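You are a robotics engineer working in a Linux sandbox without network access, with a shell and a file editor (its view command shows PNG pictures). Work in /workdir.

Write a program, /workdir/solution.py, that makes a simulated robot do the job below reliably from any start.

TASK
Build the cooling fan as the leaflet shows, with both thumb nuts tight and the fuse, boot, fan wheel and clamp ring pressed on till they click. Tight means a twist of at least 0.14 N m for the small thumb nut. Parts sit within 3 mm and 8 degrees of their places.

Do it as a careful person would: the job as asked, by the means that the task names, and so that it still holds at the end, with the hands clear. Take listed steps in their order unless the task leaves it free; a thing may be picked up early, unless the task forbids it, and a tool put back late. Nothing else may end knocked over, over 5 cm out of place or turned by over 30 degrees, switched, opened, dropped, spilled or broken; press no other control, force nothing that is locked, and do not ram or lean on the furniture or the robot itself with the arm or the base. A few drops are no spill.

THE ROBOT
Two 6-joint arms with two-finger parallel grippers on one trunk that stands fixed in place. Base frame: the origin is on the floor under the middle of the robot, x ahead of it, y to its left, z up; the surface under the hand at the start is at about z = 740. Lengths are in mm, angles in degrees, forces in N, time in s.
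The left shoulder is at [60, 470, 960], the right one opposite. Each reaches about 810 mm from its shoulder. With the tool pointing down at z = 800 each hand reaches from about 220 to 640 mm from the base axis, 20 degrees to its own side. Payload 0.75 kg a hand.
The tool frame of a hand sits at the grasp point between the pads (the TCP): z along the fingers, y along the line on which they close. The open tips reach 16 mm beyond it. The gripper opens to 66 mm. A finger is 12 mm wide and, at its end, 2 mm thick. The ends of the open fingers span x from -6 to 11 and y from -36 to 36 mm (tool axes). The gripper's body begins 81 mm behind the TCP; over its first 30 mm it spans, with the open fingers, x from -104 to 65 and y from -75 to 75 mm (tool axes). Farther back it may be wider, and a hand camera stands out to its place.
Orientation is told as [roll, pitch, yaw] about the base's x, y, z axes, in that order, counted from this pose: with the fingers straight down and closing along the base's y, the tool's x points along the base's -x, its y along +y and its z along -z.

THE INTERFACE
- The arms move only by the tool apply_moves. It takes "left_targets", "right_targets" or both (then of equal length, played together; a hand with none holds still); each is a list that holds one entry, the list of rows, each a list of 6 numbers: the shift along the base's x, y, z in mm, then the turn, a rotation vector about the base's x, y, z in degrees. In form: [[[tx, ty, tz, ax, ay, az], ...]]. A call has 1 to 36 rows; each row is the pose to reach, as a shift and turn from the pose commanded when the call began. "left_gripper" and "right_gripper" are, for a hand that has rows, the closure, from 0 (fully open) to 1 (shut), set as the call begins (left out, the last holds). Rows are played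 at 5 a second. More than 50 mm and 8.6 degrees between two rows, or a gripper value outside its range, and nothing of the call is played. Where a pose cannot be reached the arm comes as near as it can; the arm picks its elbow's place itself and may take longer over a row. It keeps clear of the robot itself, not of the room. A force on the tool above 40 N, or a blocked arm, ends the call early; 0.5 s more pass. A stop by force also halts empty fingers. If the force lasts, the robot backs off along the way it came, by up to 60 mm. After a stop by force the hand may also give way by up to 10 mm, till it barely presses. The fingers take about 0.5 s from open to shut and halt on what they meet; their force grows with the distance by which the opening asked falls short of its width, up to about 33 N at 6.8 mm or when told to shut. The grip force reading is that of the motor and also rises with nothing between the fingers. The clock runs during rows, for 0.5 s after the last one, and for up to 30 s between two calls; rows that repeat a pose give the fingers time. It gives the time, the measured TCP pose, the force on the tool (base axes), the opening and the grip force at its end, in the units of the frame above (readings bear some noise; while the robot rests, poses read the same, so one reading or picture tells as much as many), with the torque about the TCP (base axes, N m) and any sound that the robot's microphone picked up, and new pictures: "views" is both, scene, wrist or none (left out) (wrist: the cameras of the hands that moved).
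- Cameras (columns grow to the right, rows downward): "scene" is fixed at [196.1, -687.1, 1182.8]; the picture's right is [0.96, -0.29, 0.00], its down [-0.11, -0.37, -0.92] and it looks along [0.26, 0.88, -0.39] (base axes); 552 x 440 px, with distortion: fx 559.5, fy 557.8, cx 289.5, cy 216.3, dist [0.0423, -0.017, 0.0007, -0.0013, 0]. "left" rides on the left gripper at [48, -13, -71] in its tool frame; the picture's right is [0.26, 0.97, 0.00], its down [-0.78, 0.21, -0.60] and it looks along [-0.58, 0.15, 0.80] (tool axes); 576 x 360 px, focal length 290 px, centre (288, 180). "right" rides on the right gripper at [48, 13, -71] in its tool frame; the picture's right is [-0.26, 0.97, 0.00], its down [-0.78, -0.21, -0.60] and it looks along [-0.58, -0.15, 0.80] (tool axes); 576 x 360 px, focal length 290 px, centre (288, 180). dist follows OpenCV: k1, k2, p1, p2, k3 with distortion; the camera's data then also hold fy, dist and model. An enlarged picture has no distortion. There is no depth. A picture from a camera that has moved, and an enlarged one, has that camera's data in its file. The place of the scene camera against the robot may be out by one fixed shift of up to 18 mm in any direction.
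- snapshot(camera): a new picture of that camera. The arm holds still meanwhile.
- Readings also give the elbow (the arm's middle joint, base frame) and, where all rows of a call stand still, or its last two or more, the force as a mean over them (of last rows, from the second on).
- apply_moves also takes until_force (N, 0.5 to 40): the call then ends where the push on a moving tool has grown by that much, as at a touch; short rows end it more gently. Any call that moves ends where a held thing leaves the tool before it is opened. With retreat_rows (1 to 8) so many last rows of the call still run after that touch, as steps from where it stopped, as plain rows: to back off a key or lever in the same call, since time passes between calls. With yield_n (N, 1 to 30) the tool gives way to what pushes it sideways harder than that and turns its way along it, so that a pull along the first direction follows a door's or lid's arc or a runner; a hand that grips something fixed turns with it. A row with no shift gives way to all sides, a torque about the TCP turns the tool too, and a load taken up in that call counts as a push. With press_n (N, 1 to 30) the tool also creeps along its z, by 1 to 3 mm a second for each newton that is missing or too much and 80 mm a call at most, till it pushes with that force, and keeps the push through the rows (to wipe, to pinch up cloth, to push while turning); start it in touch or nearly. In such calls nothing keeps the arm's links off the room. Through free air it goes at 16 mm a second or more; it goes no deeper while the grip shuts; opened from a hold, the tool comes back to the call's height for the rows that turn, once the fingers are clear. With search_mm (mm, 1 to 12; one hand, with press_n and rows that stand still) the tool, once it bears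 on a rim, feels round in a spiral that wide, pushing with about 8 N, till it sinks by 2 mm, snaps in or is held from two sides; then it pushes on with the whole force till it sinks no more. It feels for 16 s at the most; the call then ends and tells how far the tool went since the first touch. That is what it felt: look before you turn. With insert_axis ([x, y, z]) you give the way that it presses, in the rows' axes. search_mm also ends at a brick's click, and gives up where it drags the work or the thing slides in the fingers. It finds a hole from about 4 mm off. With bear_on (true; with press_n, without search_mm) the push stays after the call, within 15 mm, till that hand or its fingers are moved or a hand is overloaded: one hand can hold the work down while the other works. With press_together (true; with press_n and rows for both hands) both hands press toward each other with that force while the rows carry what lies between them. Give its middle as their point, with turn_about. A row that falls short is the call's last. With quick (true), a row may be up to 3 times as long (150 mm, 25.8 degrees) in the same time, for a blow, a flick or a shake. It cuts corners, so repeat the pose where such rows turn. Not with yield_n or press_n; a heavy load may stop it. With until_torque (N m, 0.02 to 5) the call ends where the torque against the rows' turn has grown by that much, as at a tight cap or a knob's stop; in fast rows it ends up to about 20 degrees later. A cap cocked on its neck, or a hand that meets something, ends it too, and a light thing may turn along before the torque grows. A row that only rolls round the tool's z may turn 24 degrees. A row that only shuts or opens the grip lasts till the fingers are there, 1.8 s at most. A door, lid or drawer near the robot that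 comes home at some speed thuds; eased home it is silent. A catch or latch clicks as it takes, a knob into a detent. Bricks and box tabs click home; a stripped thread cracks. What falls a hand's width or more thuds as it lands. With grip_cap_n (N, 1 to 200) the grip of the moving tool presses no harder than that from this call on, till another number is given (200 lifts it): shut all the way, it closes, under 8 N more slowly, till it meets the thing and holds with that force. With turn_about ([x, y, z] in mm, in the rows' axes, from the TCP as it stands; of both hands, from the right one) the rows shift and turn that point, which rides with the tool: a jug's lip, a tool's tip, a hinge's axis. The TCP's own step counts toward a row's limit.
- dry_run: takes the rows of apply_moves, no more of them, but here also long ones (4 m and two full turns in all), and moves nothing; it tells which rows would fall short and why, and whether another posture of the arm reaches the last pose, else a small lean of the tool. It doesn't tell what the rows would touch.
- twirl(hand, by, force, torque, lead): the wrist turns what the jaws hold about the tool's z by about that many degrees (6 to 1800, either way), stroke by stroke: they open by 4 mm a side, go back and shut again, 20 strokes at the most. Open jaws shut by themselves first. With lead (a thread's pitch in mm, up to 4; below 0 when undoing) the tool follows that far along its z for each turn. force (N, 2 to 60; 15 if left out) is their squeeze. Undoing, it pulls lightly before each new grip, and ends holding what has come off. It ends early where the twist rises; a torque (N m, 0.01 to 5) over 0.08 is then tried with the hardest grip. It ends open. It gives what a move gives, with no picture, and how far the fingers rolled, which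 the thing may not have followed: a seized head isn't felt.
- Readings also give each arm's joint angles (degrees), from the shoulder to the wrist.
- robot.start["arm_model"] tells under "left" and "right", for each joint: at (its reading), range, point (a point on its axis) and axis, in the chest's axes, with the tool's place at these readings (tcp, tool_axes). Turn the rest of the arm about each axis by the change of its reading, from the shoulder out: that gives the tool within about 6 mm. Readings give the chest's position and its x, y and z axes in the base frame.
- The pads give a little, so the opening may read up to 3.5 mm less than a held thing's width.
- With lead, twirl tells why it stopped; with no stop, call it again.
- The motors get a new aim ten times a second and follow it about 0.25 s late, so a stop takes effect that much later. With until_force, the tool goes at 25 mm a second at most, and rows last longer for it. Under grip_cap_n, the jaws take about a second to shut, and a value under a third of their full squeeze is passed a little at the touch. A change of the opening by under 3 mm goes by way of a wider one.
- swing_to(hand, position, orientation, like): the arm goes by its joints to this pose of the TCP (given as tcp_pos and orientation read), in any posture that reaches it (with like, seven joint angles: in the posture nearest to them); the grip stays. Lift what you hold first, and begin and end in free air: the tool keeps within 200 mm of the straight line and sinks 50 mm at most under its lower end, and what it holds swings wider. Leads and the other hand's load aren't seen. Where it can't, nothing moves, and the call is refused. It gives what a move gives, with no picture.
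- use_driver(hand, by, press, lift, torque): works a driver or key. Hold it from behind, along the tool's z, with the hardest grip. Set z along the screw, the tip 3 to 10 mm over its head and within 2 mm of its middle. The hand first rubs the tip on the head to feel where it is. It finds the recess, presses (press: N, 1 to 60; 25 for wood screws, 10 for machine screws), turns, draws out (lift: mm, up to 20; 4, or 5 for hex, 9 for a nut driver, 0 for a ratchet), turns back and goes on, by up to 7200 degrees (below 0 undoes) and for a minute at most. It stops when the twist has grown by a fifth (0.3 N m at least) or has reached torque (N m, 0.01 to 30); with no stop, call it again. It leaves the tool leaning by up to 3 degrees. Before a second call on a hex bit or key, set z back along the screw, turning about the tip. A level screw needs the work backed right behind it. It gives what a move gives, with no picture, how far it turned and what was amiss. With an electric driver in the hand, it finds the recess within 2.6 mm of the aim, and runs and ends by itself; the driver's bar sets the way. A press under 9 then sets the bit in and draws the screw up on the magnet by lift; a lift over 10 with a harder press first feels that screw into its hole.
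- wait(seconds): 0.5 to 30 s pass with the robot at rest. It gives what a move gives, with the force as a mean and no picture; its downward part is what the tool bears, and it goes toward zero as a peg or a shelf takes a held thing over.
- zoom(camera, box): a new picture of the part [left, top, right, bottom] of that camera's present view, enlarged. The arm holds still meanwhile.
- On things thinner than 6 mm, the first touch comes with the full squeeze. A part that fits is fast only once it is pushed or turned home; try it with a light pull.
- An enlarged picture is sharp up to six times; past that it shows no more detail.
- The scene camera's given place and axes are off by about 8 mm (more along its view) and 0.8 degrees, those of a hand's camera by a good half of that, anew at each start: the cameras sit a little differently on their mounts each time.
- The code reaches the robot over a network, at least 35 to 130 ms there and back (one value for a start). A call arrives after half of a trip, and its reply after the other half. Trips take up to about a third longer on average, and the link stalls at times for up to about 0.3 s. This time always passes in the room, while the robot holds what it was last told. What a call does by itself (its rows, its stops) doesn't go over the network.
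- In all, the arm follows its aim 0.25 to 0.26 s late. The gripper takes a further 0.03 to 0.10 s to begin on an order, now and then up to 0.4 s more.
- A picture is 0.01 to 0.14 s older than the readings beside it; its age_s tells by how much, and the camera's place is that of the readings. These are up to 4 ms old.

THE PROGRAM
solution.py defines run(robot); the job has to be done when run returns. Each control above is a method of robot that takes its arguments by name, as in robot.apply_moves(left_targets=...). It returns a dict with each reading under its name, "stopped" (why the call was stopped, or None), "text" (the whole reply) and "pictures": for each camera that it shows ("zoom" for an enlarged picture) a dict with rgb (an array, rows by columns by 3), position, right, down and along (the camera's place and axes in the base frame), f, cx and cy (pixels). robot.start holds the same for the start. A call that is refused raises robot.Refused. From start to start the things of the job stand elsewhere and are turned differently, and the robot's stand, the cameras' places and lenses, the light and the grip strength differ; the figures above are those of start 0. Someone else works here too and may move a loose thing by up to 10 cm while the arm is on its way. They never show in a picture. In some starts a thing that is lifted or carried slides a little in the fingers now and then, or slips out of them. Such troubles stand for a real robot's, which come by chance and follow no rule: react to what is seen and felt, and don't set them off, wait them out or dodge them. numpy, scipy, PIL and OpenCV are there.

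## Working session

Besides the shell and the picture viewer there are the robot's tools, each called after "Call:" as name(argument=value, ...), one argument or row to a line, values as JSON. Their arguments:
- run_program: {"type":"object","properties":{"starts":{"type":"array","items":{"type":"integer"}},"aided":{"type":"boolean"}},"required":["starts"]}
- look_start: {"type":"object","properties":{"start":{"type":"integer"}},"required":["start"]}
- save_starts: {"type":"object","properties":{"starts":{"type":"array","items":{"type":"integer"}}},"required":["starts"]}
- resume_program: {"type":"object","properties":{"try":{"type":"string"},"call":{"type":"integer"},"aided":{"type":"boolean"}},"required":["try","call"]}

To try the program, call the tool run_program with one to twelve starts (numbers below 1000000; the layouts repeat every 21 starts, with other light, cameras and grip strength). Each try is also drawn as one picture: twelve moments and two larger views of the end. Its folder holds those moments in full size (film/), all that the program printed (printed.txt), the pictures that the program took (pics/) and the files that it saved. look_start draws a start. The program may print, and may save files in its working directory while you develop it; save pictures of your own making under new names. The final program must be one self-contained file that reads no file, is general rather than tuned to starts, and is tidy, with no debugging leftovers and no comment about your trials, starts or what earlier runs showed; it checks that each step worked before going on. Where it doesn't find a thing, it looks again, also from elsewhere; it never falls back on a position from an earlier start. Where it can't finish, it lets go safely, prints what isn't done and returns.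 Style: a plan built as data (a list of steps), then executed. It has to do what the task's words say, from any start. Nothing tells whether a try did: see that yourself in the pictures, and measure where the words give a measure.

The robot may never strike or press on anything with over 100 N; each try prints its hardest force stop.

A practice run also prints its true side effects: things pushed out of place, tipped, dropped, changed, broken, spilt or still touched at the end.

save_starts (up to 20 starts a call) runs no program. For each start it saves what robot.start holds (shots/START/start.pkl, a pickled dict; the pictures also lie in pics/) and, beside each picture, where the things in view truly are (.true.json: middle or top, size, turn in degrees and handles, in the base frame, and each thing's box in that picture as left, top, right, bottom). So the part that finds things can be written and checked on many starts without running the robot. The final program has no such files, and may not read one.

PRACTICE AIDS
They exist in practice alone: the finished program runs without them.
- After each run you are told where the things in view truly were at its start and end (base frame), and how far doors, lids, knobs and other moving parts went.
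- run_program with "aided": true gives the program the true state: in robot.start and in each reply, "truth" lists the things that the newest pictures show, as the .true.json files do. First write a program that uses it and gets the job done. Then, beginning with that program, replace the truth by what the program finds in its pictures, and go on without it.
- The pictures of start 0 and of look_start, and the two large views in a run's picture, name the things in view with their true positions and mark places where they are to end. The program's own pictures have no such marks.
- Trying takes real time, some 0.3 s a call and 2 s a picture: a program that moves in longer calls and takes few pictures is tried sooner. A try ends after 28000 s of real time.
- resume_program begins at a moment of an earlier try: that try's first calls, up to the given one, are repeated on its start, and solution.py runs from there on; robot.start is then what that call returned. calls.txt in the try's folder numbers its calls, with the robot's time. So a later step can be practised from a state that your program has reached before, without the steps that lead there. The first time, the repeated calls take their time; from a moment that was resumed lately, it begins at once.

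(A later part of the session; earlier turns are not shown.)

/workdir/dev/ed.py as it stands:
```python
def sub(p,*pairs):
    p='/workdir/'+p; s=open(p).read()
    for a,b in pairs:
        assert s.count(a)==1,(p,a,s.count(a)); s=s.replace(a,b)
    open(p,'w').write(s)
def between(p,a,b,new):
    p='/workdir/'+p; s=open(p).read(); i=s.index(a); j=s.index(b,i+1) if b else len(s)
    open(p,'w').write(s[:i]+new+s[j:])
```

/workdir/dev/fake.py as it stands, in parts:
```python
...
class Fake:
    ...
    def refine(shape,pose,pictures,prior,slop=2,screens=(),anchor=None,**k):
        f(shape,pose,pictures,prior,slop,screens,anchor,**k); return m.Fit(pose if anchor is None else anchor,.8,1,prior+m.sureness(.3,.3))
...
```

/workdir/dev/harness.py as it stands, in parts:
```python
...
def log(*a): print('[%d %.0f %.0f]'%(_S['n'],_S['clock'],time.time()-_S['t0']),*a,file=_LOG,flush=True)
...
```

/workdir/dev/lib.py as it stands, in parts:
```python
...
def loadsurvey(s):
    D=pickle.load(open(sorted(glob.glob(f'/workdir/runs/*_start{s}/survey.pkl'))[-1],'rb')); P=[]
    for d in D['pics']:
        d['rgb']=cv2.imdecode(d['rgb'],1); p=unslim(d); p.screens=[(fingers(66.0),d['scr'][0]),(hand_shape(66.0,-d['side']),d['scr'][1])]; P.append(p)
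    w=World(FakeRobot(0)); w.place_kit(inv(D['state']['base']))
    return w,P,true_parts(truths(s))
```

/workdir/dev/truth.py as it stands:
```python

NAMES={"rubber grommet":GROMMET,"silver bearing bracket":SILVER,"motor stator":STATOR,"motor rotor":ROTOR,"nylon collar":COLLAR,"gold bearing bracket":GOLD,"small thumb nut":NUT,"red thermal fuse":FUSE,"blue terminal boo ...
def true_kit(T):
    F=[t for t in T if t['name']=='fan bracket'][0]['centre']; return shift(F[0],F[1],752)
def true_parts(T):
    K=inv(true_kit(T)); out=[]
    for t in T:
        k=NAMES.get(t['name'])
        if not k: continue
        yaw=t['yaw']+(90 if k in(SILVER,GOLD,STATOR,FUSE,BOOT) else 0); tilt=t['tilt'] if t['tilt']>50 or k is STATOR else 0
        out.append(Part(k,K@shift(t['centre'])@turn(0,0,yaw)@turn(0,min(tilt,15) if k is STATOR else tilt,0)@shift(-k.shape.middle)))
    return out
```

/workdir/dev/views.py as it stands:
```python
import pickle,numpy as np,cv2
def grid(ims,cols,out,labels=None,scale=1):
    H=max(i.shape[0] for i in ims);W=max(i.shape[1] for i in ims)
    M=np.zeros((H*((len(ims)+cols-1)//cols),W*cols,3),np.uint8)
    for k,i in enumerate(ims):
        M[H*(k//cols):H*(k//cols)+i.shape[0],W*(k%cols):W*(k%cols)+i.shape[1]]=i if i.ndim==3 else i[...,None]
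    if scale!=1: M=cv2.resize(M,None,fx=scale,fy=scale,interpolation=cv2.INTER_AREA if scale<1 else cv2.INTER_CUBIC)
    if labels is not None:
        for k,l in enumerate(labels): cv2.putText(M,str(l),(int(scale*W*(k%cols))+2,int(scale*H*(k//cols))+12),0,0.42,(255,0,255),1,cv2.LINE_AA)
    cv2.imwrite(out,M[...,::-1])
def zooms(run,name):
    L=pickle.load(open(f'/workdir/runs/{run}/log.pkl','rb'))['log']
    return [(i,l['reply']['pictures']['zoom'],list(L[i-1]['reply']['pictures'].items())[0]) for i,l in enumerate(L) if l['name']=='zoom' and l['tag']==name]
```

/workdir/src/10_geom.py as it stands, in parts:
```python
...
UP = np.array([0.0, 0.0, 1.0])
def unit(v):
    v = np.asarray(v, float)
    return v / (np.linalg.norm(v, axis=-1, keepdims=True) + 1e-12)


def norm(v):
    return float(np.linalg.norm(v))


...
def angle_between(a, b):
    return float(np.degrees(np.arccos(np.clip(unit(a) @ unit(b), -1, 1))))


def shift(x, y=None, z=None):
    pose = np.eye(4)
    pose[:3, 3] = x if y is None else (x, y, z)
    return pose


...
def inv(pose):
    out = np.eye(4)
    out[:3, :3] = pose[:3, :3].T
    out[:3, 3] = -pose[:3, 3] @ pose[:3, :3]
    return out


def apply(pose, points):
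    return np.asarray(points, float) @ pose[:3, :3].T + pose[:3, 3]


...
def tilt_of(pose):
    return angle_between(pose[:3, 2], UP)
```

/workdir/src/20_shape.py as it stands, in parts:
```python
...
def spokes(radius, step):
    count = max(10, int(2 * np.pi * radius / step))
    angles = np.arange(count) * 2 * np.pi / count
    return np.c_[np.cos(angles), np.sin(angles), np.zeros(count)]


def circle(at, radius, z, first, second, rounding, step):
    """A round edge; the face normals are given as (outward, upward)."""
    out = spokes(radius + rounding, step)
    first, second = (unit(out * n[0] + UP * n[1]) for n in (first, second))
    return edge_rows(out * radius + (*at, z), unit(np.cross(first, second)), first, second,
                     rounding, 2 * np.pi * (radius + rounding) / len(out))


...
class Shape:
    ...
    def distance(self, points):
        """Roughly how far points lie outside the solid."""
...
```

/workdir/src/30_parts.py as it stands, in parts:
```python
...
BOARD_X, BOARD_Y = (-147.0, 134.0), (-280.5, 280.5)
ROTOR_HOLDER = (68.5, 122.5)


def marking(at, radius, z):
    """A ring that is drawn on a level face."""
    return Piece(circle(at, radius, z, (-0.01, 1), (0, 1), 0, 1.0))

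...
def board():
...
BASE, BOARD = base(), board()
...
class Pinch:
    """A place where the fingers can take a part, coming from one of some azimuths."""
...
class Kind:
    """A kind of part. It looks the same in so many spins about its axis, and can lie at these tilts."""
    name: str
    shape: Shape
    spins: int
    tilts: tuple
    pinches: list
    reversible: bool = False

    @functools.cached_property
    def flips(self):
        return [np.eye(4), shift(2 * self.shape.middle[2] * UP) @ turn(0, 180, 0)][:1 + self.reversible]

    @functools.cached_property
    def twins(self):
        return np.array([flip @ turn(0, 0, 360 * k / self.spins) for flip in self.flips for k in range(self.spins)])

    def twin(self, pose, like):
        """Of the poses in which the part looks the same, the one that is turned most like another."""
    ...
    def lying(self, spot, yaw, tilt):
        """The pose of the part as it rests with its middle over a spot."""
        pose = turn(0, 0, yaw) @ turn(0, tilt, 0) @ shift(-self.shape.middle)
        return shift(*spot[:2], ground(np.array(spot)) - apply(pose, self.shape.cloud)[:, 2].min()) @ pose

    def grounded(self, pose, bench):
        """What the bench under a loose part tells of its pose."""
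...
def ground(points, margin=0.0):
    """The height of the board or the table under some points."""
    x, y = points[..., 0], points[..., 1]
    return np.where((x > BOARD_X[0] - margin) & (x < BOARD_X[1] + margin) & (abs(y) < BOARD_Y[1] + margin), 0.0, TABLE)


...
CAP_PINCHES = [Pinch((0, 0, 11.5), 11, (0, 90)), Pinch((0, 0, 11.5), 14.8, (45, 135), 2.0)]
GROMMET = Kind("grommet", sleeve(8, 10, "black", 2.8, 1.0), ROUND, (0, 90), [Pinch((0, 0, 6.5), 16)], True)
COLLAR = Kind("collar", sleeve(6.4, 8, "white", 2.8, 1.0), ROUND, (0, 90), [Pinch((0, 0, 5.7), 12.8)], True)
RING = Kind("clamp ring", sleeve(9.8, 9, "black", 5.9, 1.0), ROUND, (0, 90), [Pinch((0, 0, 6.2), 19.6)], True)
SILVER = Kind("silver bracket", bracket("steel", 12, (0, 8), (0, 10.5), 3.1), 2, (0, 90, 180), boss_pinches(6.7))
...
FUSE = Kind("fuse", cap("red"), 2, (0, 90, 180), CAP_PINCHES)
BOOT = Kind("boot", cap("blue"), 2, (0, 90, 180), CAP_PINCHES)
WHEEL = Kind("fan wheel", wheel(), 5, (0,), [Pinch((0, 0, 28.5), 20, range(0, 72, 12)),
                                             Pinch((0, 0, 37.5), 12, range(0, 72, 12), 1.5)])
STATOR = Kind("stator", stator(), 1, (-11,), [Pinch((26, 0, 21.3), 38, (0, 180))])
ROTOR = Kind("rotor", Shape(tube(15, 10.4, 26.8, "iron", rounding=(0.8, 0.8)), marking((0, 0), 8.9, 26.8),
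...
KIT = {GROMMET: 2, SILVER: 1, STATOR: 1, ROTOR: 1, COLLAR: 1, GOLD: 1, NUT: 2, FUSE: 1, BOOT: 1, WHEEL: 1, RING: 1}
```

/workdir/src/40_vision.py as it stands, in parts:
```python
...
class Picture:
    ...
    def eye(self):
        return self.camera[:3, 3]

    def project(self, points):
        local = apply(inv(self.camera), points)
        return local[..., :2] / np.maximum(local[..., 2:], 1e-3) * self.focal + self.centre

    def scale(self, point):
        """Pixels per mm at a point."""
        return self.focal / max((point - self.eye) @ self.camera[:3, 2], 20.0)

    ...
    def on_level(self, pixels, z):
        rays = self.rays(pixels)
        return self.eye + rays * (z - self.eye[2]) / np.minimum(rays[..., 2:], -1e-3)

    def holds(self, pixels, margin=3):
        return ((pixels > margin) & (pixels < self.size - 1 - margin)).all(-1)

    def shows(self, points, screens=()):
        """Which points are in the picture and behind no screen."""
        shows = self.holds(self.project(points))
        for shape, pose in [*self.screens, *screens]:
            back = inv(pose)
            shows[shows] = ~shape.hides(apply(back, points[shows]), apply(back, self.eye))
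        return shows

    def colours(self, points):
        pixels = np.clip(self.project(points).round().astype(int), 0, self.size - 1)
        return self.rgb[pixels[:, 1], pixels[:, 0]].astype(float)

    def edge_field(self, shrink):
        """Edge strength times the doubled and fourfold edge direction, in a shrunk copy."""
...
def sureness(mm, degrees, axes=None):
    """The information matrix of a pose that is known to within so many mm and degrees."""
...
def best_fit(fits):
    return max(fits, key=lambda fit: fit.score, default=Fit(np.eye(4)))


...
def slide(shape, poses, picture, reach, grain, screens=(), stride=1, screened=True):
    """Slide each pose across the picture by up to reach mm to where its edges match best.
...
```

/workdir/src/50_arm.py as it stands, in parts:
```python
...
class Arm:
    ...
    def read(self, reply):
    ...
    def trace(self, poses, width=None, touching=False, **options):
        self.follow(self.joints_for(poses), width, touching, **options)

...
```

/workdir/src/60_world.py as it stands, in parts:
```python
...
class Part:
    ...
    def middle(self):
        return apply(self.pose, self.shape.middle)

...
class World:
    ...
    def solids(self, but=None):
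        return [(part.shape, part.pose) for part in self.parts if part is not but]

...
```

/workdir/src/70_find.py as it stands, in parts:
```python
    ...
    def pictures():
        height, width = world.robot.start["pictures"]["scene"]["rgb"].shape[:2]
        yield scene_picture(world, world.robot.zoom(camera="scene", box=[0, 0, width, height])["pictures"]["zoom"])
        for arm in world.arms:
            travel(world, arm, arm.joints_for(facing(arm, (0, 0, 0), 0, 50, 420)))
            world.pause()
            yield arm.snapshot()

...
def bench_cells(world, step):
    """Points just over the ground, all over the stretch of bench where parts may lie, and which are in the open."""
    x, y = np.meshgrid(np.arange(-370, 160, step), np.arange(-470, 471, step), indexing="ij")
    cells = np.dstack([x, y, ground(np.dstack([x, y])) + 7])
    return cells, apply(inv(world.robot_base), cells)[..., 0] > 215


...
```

View /tmp/a.png

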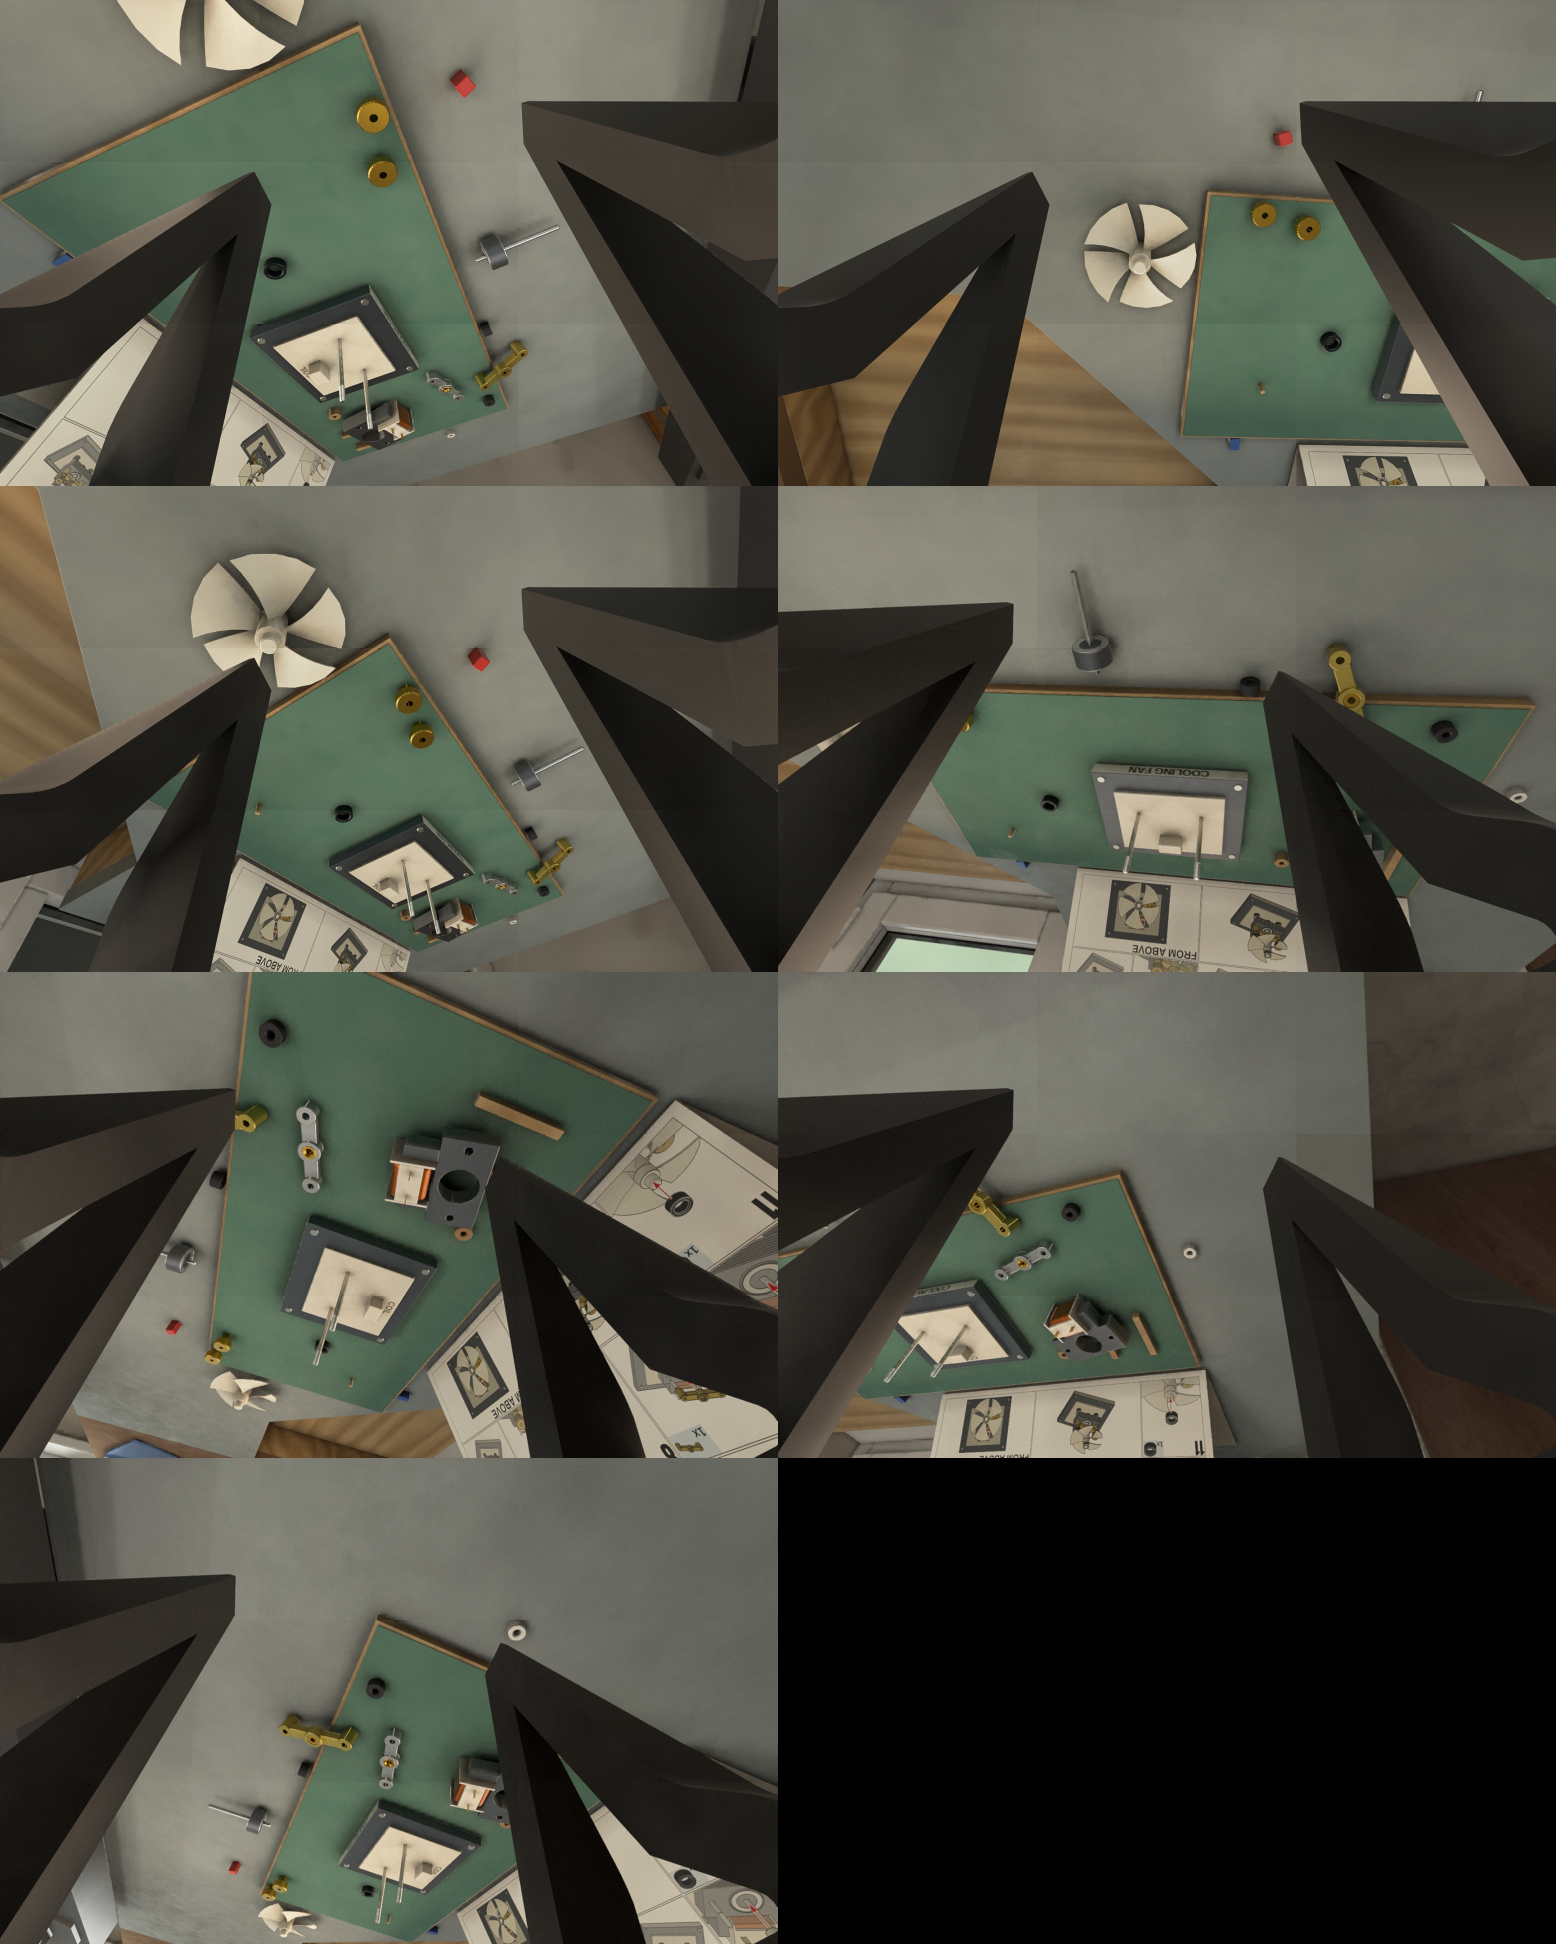

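```bash
cd /workdir; cat >> src/70_find.py <<'EOF'


def stray_edges(world, picture, known):
    """A small picture of the edges that neither the hands nor the known solids account for."""
    shrink = 2 ** round(np.log2(picture.focal / 400))
    layers = picture.edge_field(shrink)
    free = np.ones(layers.shape[:2], np.uint8)
    for shape, pose in [*known, *picture.screens]:
        drawn = trace(shape, pose, picture, screened=False)
        along = drawn.normals[:, ::-1] * (0.5, -0.5) * drawn.spans[:, None]
        strokes = np.stack([drawn.pixels - along, drawn.pixels + along], 1)[picture.holds(drawn.pixels, -100)]
        cv2.polylines(free, (strokes / shrink).astype(np.int32), False, 0, 5)
    return cv2.GaussianBlur(np.hypot(layers[..., 0], layers[..., 1]) ** 2 * free, (0, 0), 3), shrink


def likely_spots(world, pictures, known):
    """Places on the bench where all pictures show something unknown, the clearest first."""
    cells, in_open = bench_cells(world, 4)
    points, clutter = cells.reshape(-1, 3), []
    for picture in pictures:
        edges, shrink = stray_edges(world, picture, known)
        seen = cv2.erode(picture.shows(points, known).reshape(in_open.shape).astype(np.uint8), np.ones((3, 3)))
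        pixels = (picture.project(cells) / shrink).astype(np.float32)
        clutter.append(np.ma.array(cv2.remap(edges, pixels, None, cv2.INTER_LINEAR), mask=seen == 0))
    return clutter, cells, in_open
EOF
cd dev; python - <<EOF
from lib import *
out=[]
for s in (43,47,56,59):
    w,P,T=loadsurvey(s); t=time.time()
    cl,cells,op=likely_spots(w,P,[(w.bench,np.eye(4))]); print(time.time()-t)
    cl=np.ma.array(cl); m=np.exp(np.ma.log(cl+.004).mean(0)).filled(0)*op
    m=cv2.GaussianBlur(m,(0,0),1.2)
    im=cv2.applyColorMap(np.clip(np.sqrt(m)*600,0,255).astype(np.uint8),cv2.COLORMAP_INFERNO); im[cl.count(0)==0]=(90,90,90)
    im=cv2.resize(im,None,fx=3.3,fy=3.3,interpolation=cv2.INTER_NEAREST)
    for p in T: cv2.circle(im,(int((p.middle[1]+472)/4*3.3),int((p.middle[0]+372)/4*3.3)),14,(0,255,0),1)
    out.append(im[::-1,::-1])
cv2.imwrite('/tmp/a.png',np.vstack([np.hstack(out[:2]),np.hstack(out[2:])]))
EOF
```

```text
0.6163516044616699
0.5340161323547363
0.5263621807098389
0.568528413772583
```

View /tmp/a.png

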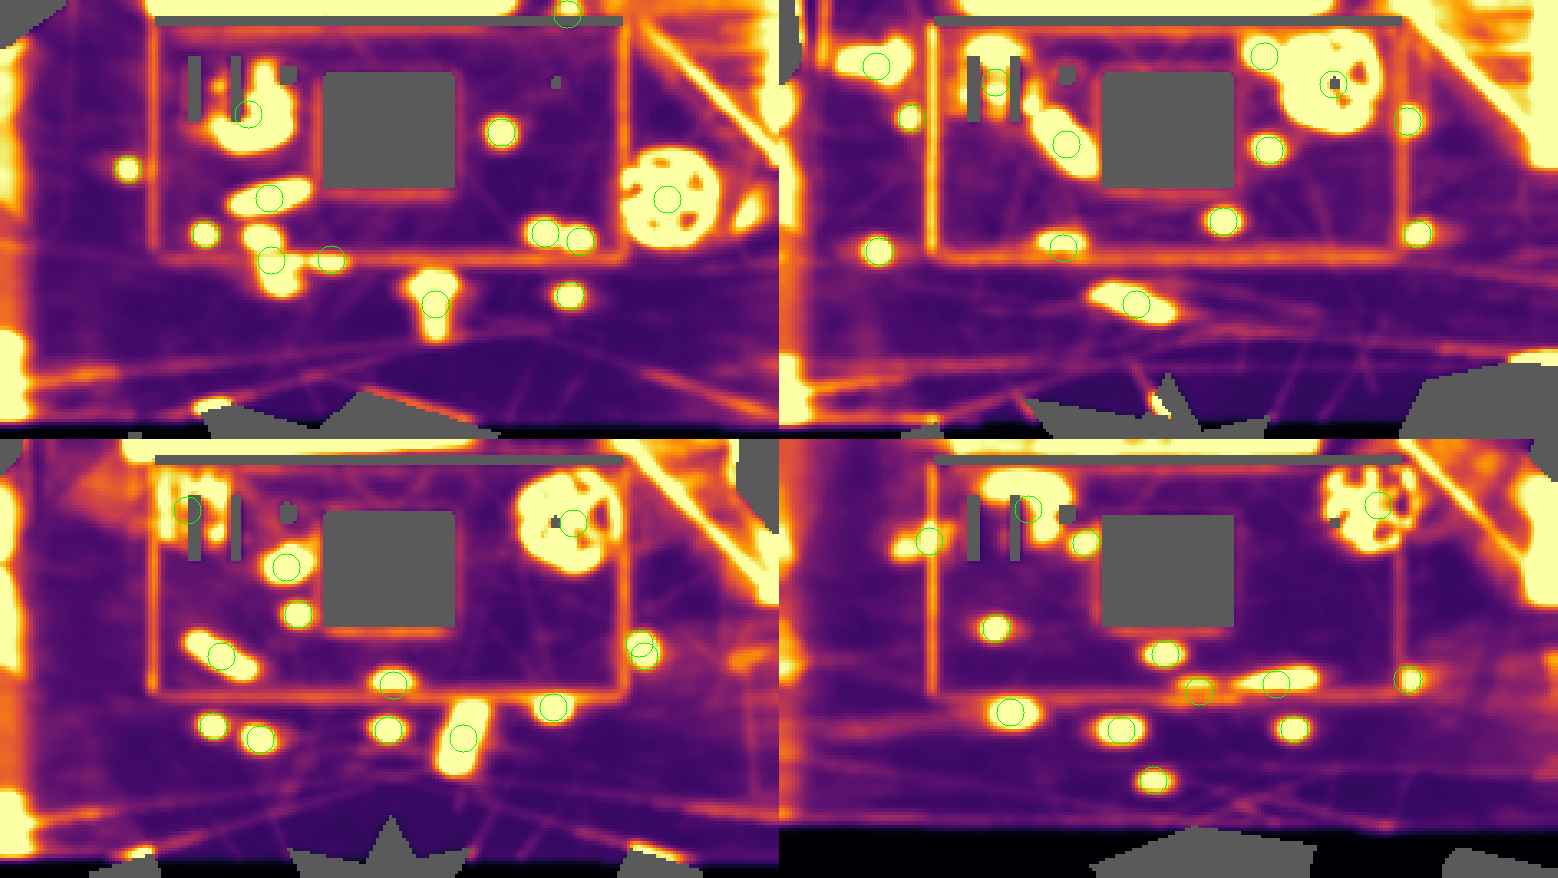

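```bash
cd /workdir; python - <<'EOF'
exec(open('dev/ed.py').read())
between('src/70_find.py','def stray_edges',None,'''def clutter_at(picture, points):
    """How much the edges around some points run in all directions, as they do on a part and not along the board."""
    shrink = 2 ** round(np.log2(picture.focal / 400))
    ways = picture.edge_field(shrink)[..., :2]
    strength = np.linalg.norm(ways, axis=2, keepdims=True)
    around = cv2.GaussianBlur(np.dstack([ways, strength]) * strength, (0, 0), 5)
    around = cv2.remap(around, (picture.project(points) / shrink).astype(np.float32), None, cv2.INTER_LINEAR)
    return around[..., 2] - np.hypot(around[..., 0], around[..., 1])


def likely_spots(world, pictures, known):
    """Places on the bench where all pictures show something unknown, the clearest first."""
    cells, in_open = bench_cells(world, 4)
    points, clutter = cells.reshape(-1, 3), []
    for picture in pictures:
        seen = cv2.erode(picture.shows(points, known).reshape(in_open.shape).astype(np.uint8), np.ones((3, 3)))
        clutter.append(np.ma.array(clutter_at(picture, cells), mask=seen == 0))
    return clutter, cells, in_open
''')
EOF
cd dev; python - <<EOF
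from lib import *
out=[]
for s in (43,47,56,59):
    w,P,T=loadsurvey(s); t=time.time()
    cl,cells,op=likely_spots(w,P,[(BASE,np.eye(4))]); print(time.time()-t)
    cl=np.ma.array(cl); m=np.exp(np.ma.log(cl+.002).mean(0)).filled(0)*op
    m=cv2.GaussianBlur(m,(0,0),1.)
    print([round(float(m[np.linalg.norm(cells[...,:2]-p.middle[:2],axis=2)<p.shape.radius*.6+3].max()),3) for p in T])
    im=cv2.applyColorMap(np.clip(np.sqrt(m)*500,0,255).astype(np.uint8),cv2.COLORMAP_INFERNO); im[cl.count(0)==0]=(90,90,90)
    im=cv2.resize(im,None,fx=3.3,fy=3.3,interpolation=cv2.INTER_NEAREST)
    for p in T: cv2.circle(im,(int((p.middle[1]+472)/4*3.3),int((p.middle[0]+372)/4*3.3)),14,(0,255,0),1)
    out.append(im[::-1,::-1])
cv2.imwrite('/tmp/a.png',np.vstack([np.hstack(out[:2]),np.hstack(out[2:])]))
EOF
```

```text
0.6886403560638428
[0.218, 0.226, 0.213, 0.217, 0.198, 0.194, 0.245, 0.257, 0.297, 0.235, 0.162, 0.224, 0.227]
0.6740624904632568
[0.308, 0.339, 0.236, 0.247, 0.247, 0.23, 0.251, 0.257, 0.271, 0.305, 0.285, 0.291, 0.245]
0.6605093479156494
[0.297, 0.266, 0.25, 0.202, 0.204, 0.312, 0.185, 0.233, 0.226, 0.305, 0.279, 0.218, 0.208]
0.6608285903930664
[0.235, 0.208, 0.168, 0.24, 0.195, 0.193, 0.248, 0.184, 0.188, 0.275, 0.24, 0.157, 0.226]
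```

View /tmp/a.png

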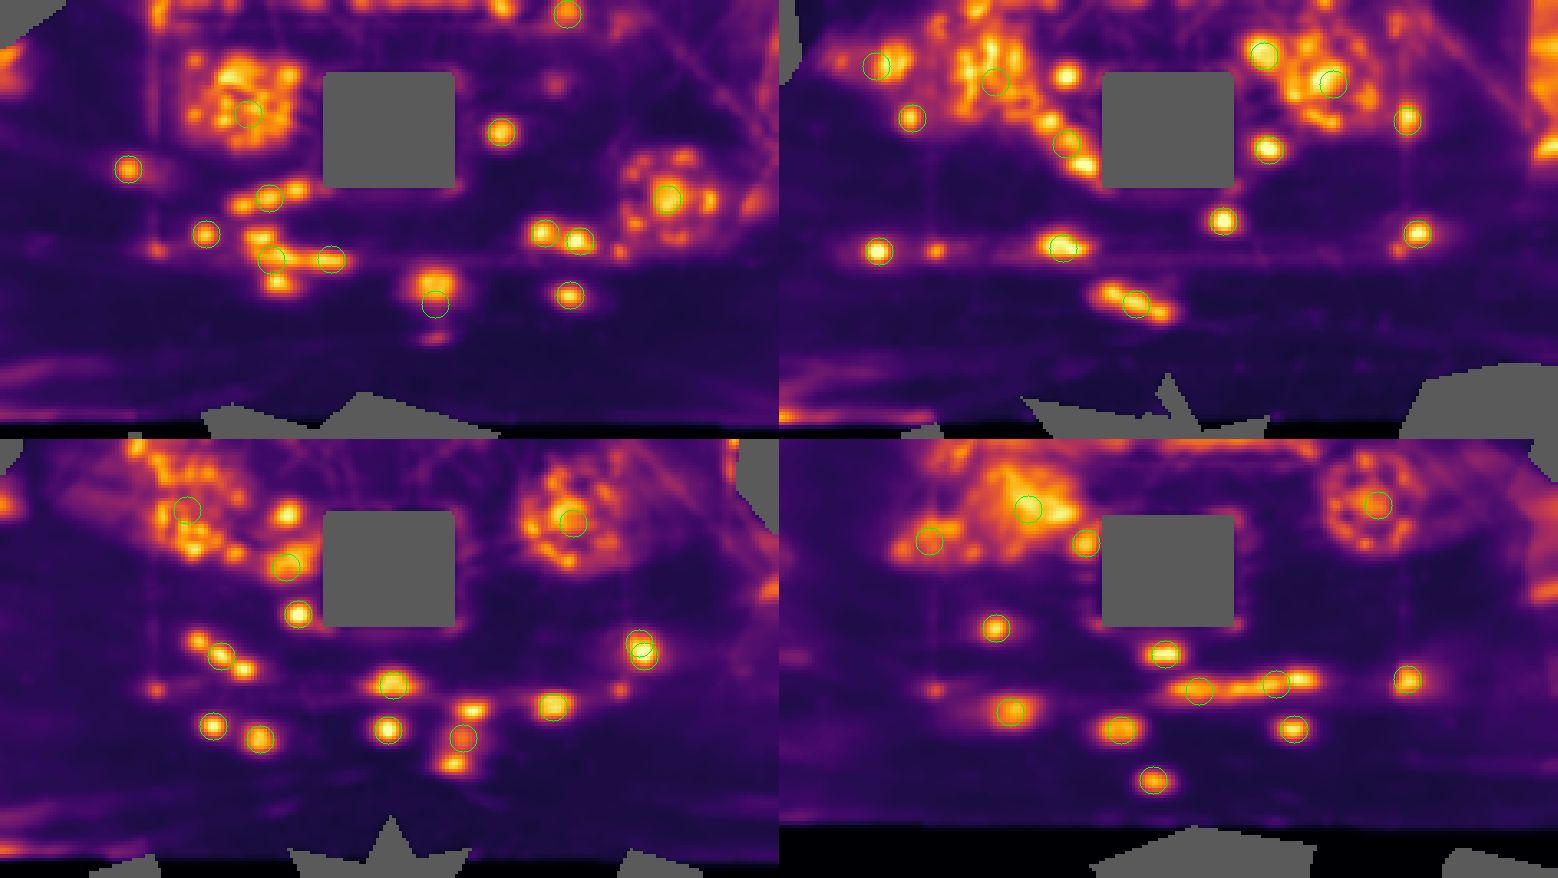

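```bash
cd /workdir; python - <<'EOF'
exec(open('dev/ed.py').read())
between('src/70_find.py','def likely_spots',None,'''def likely_spots(world, pictures, spacing):
    """Places on the bench where all pictures show something unknown, the clearest first."""
    cells, in_open = bench_cells(world, 4)
    known, layers, spots = [(BASE, world.base), *world.solids()], [], []
    for picture in pictures:
        seen = picture.shows(cells.reshape(-1, 3), known).reshape(in_open.shape)
        layers.append(np.ma.array(np.log(clutter_at(picture, cells) + 0.002), mask=~seen))
    clutter = cv2.GaussianBlur(np.exp(np.ma.array(layers).mean(0)).filled(0) * in_open, (0, 0), 1)
    while clutter.max() > 0.08 and len(spots) < 70:
        spots.append(cells.reshape(-1, 3)[clutter.argmax()])
        clutter[np.linalg.norm((cells - spots[-1])[..., :2], axis=2) < spacing] = 0
    return spots


def tint(colours):
    """Brightness, redness and blueness."""
    return np.log(colours + 8) @ [[0, 1, 0], [1, -1, -1], [0, 0, 1]]


def colour_match(shape, pose, picture, screens):
    """How well the colours where a part would be, set against those of the ground around it, suit the part."""
    around = apply(pose, shape.middle) + np.vstack([spokes(9, 2) * (shape.radius + more) for more in (12, 25, 40)])
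    around[:, 2] = ground(around)
    around = around[picture.shows(around + UP, screens) & (around[:, 0] < BOARD_X[1])]
    points, normals = apply(pose, shape.skin[:, :3] + shape.skin[:, 3:]), shape.skin[:, 3:] @ pose[:3, :3].T
    shows = (unit(picture.eye - points) * normals).sum(1) > 0.3
    shows[shows] = picture.shows(points[shows], [*screens, (shape, pose)])
    if len(around) < 5 or shows.sum() < 5:
        return 0.5
    table = np.median(tint(picture.colours(around)) - np.outer(around[:, 2] == 0, TINTS["green"]), 0)
    tints, names, match = tint(picture.colours((points - normals)[shows])) - table, shape.colours[shows], 0
    for name in set(names):
        off = (np.median(tints[names == name], 0) - TINTS[name]) / ((0.5, 0.25, 0.2) + np.abs(TINTS[name]) * (0.1, 0.4, 0.3))
        match += np.mean(names == name) * np.exp(-0.5 * norm(off) ** 4)
    return match


def views_of(point, radius, pictures, screens):
    """The pictures that show the space around a point, the best first."""
    around = point + np.vstack([spokes(1, 1) * radius / 2 + 3 * UP, UP])
    worth = np.array([picture.shows(around, screens).mean() ** 2 * picture.scale(point) for picture in pictures])
    return [pictures[index] for index in np.argsort(-worth) if worth[index] > 0.3 * worth.max()]


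def sightings(kind, spot, pictures, screens):
    """Rough poses of a kind of part around a spot, as (match, pose, picture)."""
    shape, found = kind.shape, []
    step = np.clip(np.degrees(5 / shape.radius), 5, 22.5)
    poses = [kind.lying(spot, yaw, tilt) for tilt in (*kind.tilts, *kind.leans)
             for yaw in np.arange(0, 360 if tilt % 180 else 360 / kind.spins, step)]
    for picture in views_of(spot, shape.radius, pictures, screens)[:2]:
        slid = slide(shape, poses, picture, 0.6 * shape.radius + 5, np.clip(shape.radius / 24, 0.9, 2), stride=2, screened=False)
        found += [(match * colour_match(shape, pose, picture, screens), pose, picture) for match, pose in slid[:2]]
    return found


def verified(kind, pose, first, pictures, screens):
    """Find from further pictures how far off a part seen in a first one is, and how well it fits there."""
    shape = kind.shape
    middle = apply(pose, shape.middle)
    pixel, height = first.project(middle), middle[2] - apply(pose, shape.cloud)[:, 2].min()
    poses = [shift(first.on_level(pixel, height + z) - middle) @ pose for z in (-12, -6, 0, 6, 12)]
    views = [first, *views_of(apply(poses[2], shape.middle), shape.radius, [p for p in pictures if p is not first], screens)[:3]]
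    other = max(views, key=lambda view: angle_between(view.eye - middle, first.eye - middle))
    starts = slide(shape, poses, other, 1, 1.2, screens)[:2] if other is not first else [(0, poses[0]), (0, poses[2])]
    fit = best_fit(refine(shape, start, views, sureness(4, 10), 2.5, screens) for _, start in starts)
    singles = [refine(shape, fit.pose, [view], sureness(1, 0.5), 1, screens) for view in views]
    score = np.average([single.score * colour_match(shape, single.pose, view, screens) for single, view in zip(singles, views)],
                       weights=[single.share * view.scale(middle) + 1e-6 for single, view in zip(singles, views)])
    return replace(fit, score=score * min(1, 0.6 + 0.25 * sum(single.share for single in singles)))


def missing(world):
    return [kind for kind, count in KIT.items() if sum(part.kind is kind for part in world.parts) < count]


def find_parts(world, pictures):
    """Look for the missing parts in some pictures; for the large ones first, since those can pass for small ones in places."""
    for spacing, large in ((28, True), (12, False)):
        kinds = [kind for kind in missing(world) if (kind.shape.radius > 30) == large]
        spots = likely_spots(world, pictures, spacing) if kinds else []
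        screens, candidates = [(world.bench, np.eye(4)), *world.solids()], []
        for kind in kinds:
            rough = sorted((entry for spot in spots for entry in sightings(kind, spot, pictures, screens)), key=lambda entry: -entry[0])
            tried = []
            for match, pose, picture in rough:
                middle = apply(pose, kind.shape.middle)
                if match > 0.1 and len(tried) < 8 + 6 * KIT[kind] and sum(norm(middle - other) < 15 for other in tried) < 4:
                    tried.append(middle)
                    candidates.append((kind, verified(kind, pose, picture, pictures, screens)))
        DBG.extend(candidates)
        for kind, fit in sorted(candidates, key=lambda candidate: -candidate[1].score):
            part = Part(kind, fit.pose)
            afloat = abs(kind.grounded(fit.pose, world.bench).pose[2, 3] - fit.pose[2, 3])
            overlap = max((np.mean(shape.distance(apply(inv(pose), part.cloud)) < 1.5) for shape, pose in world.solids()), default=0)
            if fit.score > 0.42 and kind in missing(world) and afloat < 12 and overlap < 0.3:
                world.parts.append(part)
DBG=[]
''')
sub('src/30_parts.py',
('''    reversible: bool = False

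    @functools''','''    reversible: bool = False
    leans: tuple = ()

    @functools'''),
('''and can lie at these tilts."""''','''can lie at these tilts and be propped up at others."""'''),
('[Pinch((0, 0, 6.5), 16)], True)','[Pinch((0, 0, 6.5), 16)], True, (45,))'),
('12.8)], True)','12.8)], True, (45,))'),
('19.6)], True)','19.6)], True, (45,))'),
('range(0, 72, 12), 1.5)])','range(0, 72, 12), 1.5)], leans=(18,))'),
('38, (0, 180))])','38, (0, 180))], leans=(5,))'),
('''ROTOR_HOLDER = (68.5, 122.5)
''','''ROTOR_HOLDER = (68.5, 122.5)
# Brightness, redness and blueness of the materials, against those of the table.
TINTS = {"green": (-0.18, -0.23, -0.1), "blue": (-0.83, -0.4, 0.39), "red": (-1.04, 0.7, -0.12), "black": (-1.2, -0.1, -0.02),
         "white": (-0.05, -0.03, -0.07), "cream": (0.22, 0.01, -0.09), "gold": (-0.35, 0.08, -0.63), "brass": (-0.38, 0.17, -0.85),
         "iron": (-0.52, -0.05, 0.01), "steel": (-0.2, -0.05, -0.04), "copper": (-0.82, 0.47, -0.52)}
'''))
EOF
cat > dev/det1.py <<'EOF'
from lib import *
cv2.setNumThreads(1)
TF=pickle.load(open('truefits.pkl','rb'))
for s in map(int,sys.argv[1:]):
    w,P,T=loadsurvey(s); t0=time.time(); DBG.clear(); find_parts(w,P); msg=[]; lo=(9,''); hi=(0,'')
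    for t in T:
        c=[p for p in w.parts if p.kind is t.kind and norm(p.middle-t.middle)<14]
        sc=max([f.score for k,f in DBG if k is t.kind and norm(apply(f.pose,k.shape.middle)-t.middle)<14],default=0); lo=min(lo,(round(sc,2),t.kind.name))
        if not c: msg.append('MISS %s %s %.2f'%(t.kind.name,t.middle.round(),sc))
        else:
            a,b=tilt_of(c[0].pose),tilt_of(t.pose)
            if t.kind.reversible or t.kind in(FUSE,BOOT): a,b=min(a,180-a),min(b,180-b)
            if abs(a-b)>17: msg.append('tilt %s %.0f/%.0f'%(t.kind.name,a,b))
    for k,f in DBG:
        m=apply(f.pose,k.shape.middle)
        if not any(t.kind is k and norm(m-t.middle)<max(14,k.shape.radius) for t in T):
            on=[t.kind.name for t in T if norm(m-t.middle)<max(14,t.shape.radius)]
            if not on: hi=max(hi,(round(f.score,2),k.name+str(m.round())))
    for p in w.parts:
        if not any(t.kind is p.kind and norm(p.middle-t.middle)<14 for t in T): msg.append('FALSE %s %s'%(p.kind.name,p.middle.round()))
    print(s,'%.0fs'%(time.time()-t0),'lo',*lo,'hi',*hi,'|','; '.join(msg),flush=True)
    pickle.dump([(p.kind.name,p.pose) for p in w.parts],open(f'/tmp/found{s}.pkl','wb'))
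EOF
cd dev; export OMP_NUM_THREADS=1 OPENBLAS_NUM_THREADS=1; python det1.py 43 47 & python det1.py 56 59; wait
```

```text
43 258s lo 0 silver bracket hi 0.36 silver bracket[-153. -210.    4.] | MISS silver bracket [-80. 145.   6.] 0.00; MISS boot [ 142. -216.   -7.] 0.38
56 259s lo 0 silver bracket hi 0.53 collar[129. 270.   6.] | MISS silver bracket [-103.  204.    6.] 0.00
59 278s lo 0 silver bracket hi 0.53 grommet[29. 77.  8.] | MISS silver bracket [ 36. 290.   4.] 0.00; tilt clamp ring 40/0; FALSE silver bracket [-153.  190.    1.]
47 289s lo 0 collar hi 0.38 collar[142. 215.   1.] | MISS silver bracket [-209.   39.   -6.] 0.00; MISS collar [ 17. 311.  -8.] 0.00
```

```bash
cd /workdir/dev; export OMP_NUM_THREADS=1 OPENBLAS_NUM_THREADS=1; python - <<'EOF'
from lib import *
import cProfile,pstats
w,P,T=loadsurvey(47); scr=[(w.bench,np.eye(4))]
sp=likely_spots(w,P,28); print(len(sp))
pr=cProfile.Profile(); pr.enable()
for t in T:
    s=min(sp,key=lambda s:norm(s-t.middle)) if t.shape.radius>30 else t.middle; t0=time.time()
    S=sightings(t.kind,s,P,scr); t1=time.time()
    f=verified(t.kind,*max(S,key=lambda e:e[0])[1:],P,scr)
    print(t.kind.name,len(t.shape.edges),'%.2f %.2f'%(t1-t0,time.time()-t1),[(round(m,2),round(colour_match(t.shape,p,pic,scr),2),round(norm(pic.on_level(pic.project(apply(p,t.shape.middle)),t.middle[2])-t.middle))) for m,p,pic in S],round(f.score,2))
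pr.disable(); pstats.Stats(pr).sort_stats('tottime').print_stats(8)
EOF
```

```text
65
grommet 274 0.13 0.16 [(np.float64(1.14), np.float64(0.97), 0), (np.float64(1.0), np.float64(0.96), 1), (np.float64(1.07), np.float64(0.95), 0), (np.float64(0.96), np.float64(0.95), 1)] 0.82
grommet 274 0.24 0.53 [(np.float64(0.98), np.float64(0.83), 1), (np.float64(0.84), np.float64(0.84), 2), (np.float64(1.05), np.float64(0.84), 3), (np.float64(0.85), np.float64(0.86), 6)] 0.47
silver bracket 776 0.80 0.36 [(np.float64(0.81), np.float64(0.96), 0), (np.float64(0.76), np.float64(0.95), 1), (np.float64(0.95), np.float64(0.98), 36), (np.float64(0.89), np.float64(1.0), 33)] 0.1
stator 1582 1.33 0.45 [(np.float64(0.45), np.float64(0.81), 2), (np.float64(0.45), np.float64(0.83), 1), (np.float64(0.67), np.float64(0.97), 3), (np.float64(0.66), np.float64(0.96), 4)] 0.68
rotor 465 0.35 0.33 [(np.float64(0.82), np.float64(0.98), 1), (np.float64(0.76), np.float64(1.0), 2), (np.float64(0.7), np.float64(0.99), 3), (np.float64(0.66), np.float64(0.99), 5)] 0.58
collar 234 0.19 0.24 [(np.float64(0.41), np.float64(0.33), 1), (np.float64(0.42), np.float64(0.36), 1), (np.float64(0.36), np.float64(0.4), 3), (np.float64(0.83), np.float64(0.99), 0)] 0.35
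gold bracket 782 0.74 0.41 [(np.float64(0.8), np.float64(0.99), 1), (np.float64(0.69), np.float64(1.0), 1), (np.float64(0.4), np.float64(0.63), 38), (0.29, 0.5, 40)] 0.73
thumb nut 475 0.20 0.23 [(np.float64(1.0), np.float64(0.92), 2), (np.float64(1.0), np.float64(0.96), 9), (np.float64(0.96), np.float64(0.91), 1), (np.float64(0.94), np.float64(0.99), 10)] 0.75
thumb nut 475 0.18 0.18 [(np.float64(0.93), np.float64(0.98), 1), (np.float64(0.89), np.float64(0.99), 8), (np.float64(0.97), np.float64(0.98), 1), (np.float64(0.71), np.float64(0.98), 6)] 0.73
fuse 246 0.15 0.21 [(np.float64(0.98), np.float64(0.95), 2), (np.float64(0.97), np.float64(0.95), 2), (np.float64(0.9), np.float64(0.95), 1), (np.float64(0.9), np.float64(0.95), 1)] 0.87
boot 246 0.17 0.19 [(np.float64(0.93), np.float64(0.94), 1), (np.float64(0.92), np.float64(0.94), 1), (np.float64(1.1), np.float64(0.99), 1), (np.float64(1.09), np.float64(0.99), 1)] 0.76
fan wheel 522 0.70 0.40 [(np.float64(1.0), np.float64(0.99), 1), (np.float64(0.8), np.float64(0.99), 1), (np.float64(0.76), np.float64(1.0), 5), (np.float64(0.73), np.float64(1.0), 1)] 0.76
clamp ring 374 0.27 0.26 [(np.float64(0.96), np.float64(0.98), 2), (np.float64(0.87), np.float64(0.98), 2), (np.float64(0.9), np.float64(0.96), 2), (np.float64(0.88), np.float64(0.95), 3)] 0.71
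         1667117 function calls (1666239 primitive calls) in 9.541 seconds

   Ordered by: internal time
   List reduced from 252 to 8 due to restriction <8>

   ncalls  tottime  percall  cumtime  percall filename:lineno(function)
     1568    2.966    0.002    2.966    0.002 {matchTemplate}
     5141    1.144    0.000    1.350    0.000 /workdir/src/20_shape.py:131(hides)
   111815    0.835    0.000    0.835    0.000 {method 'reduce' of 'numpy.ufunc' objects}
       39    0.254    0.007    5.835    0.150 /workdir/src/40_vision.py:202(slide)
       76    0.249    0.003    3.072    0.040 /workdir/src/40_vision.py:161(refine)
      442    0.239    0.001    0.718    0.002 /workdir/src/40_vision.py:96(edges_near)
       39    0.228    0.006    0.679    0.017 /workdir/src/40_vision.py:56(edge_field)
```

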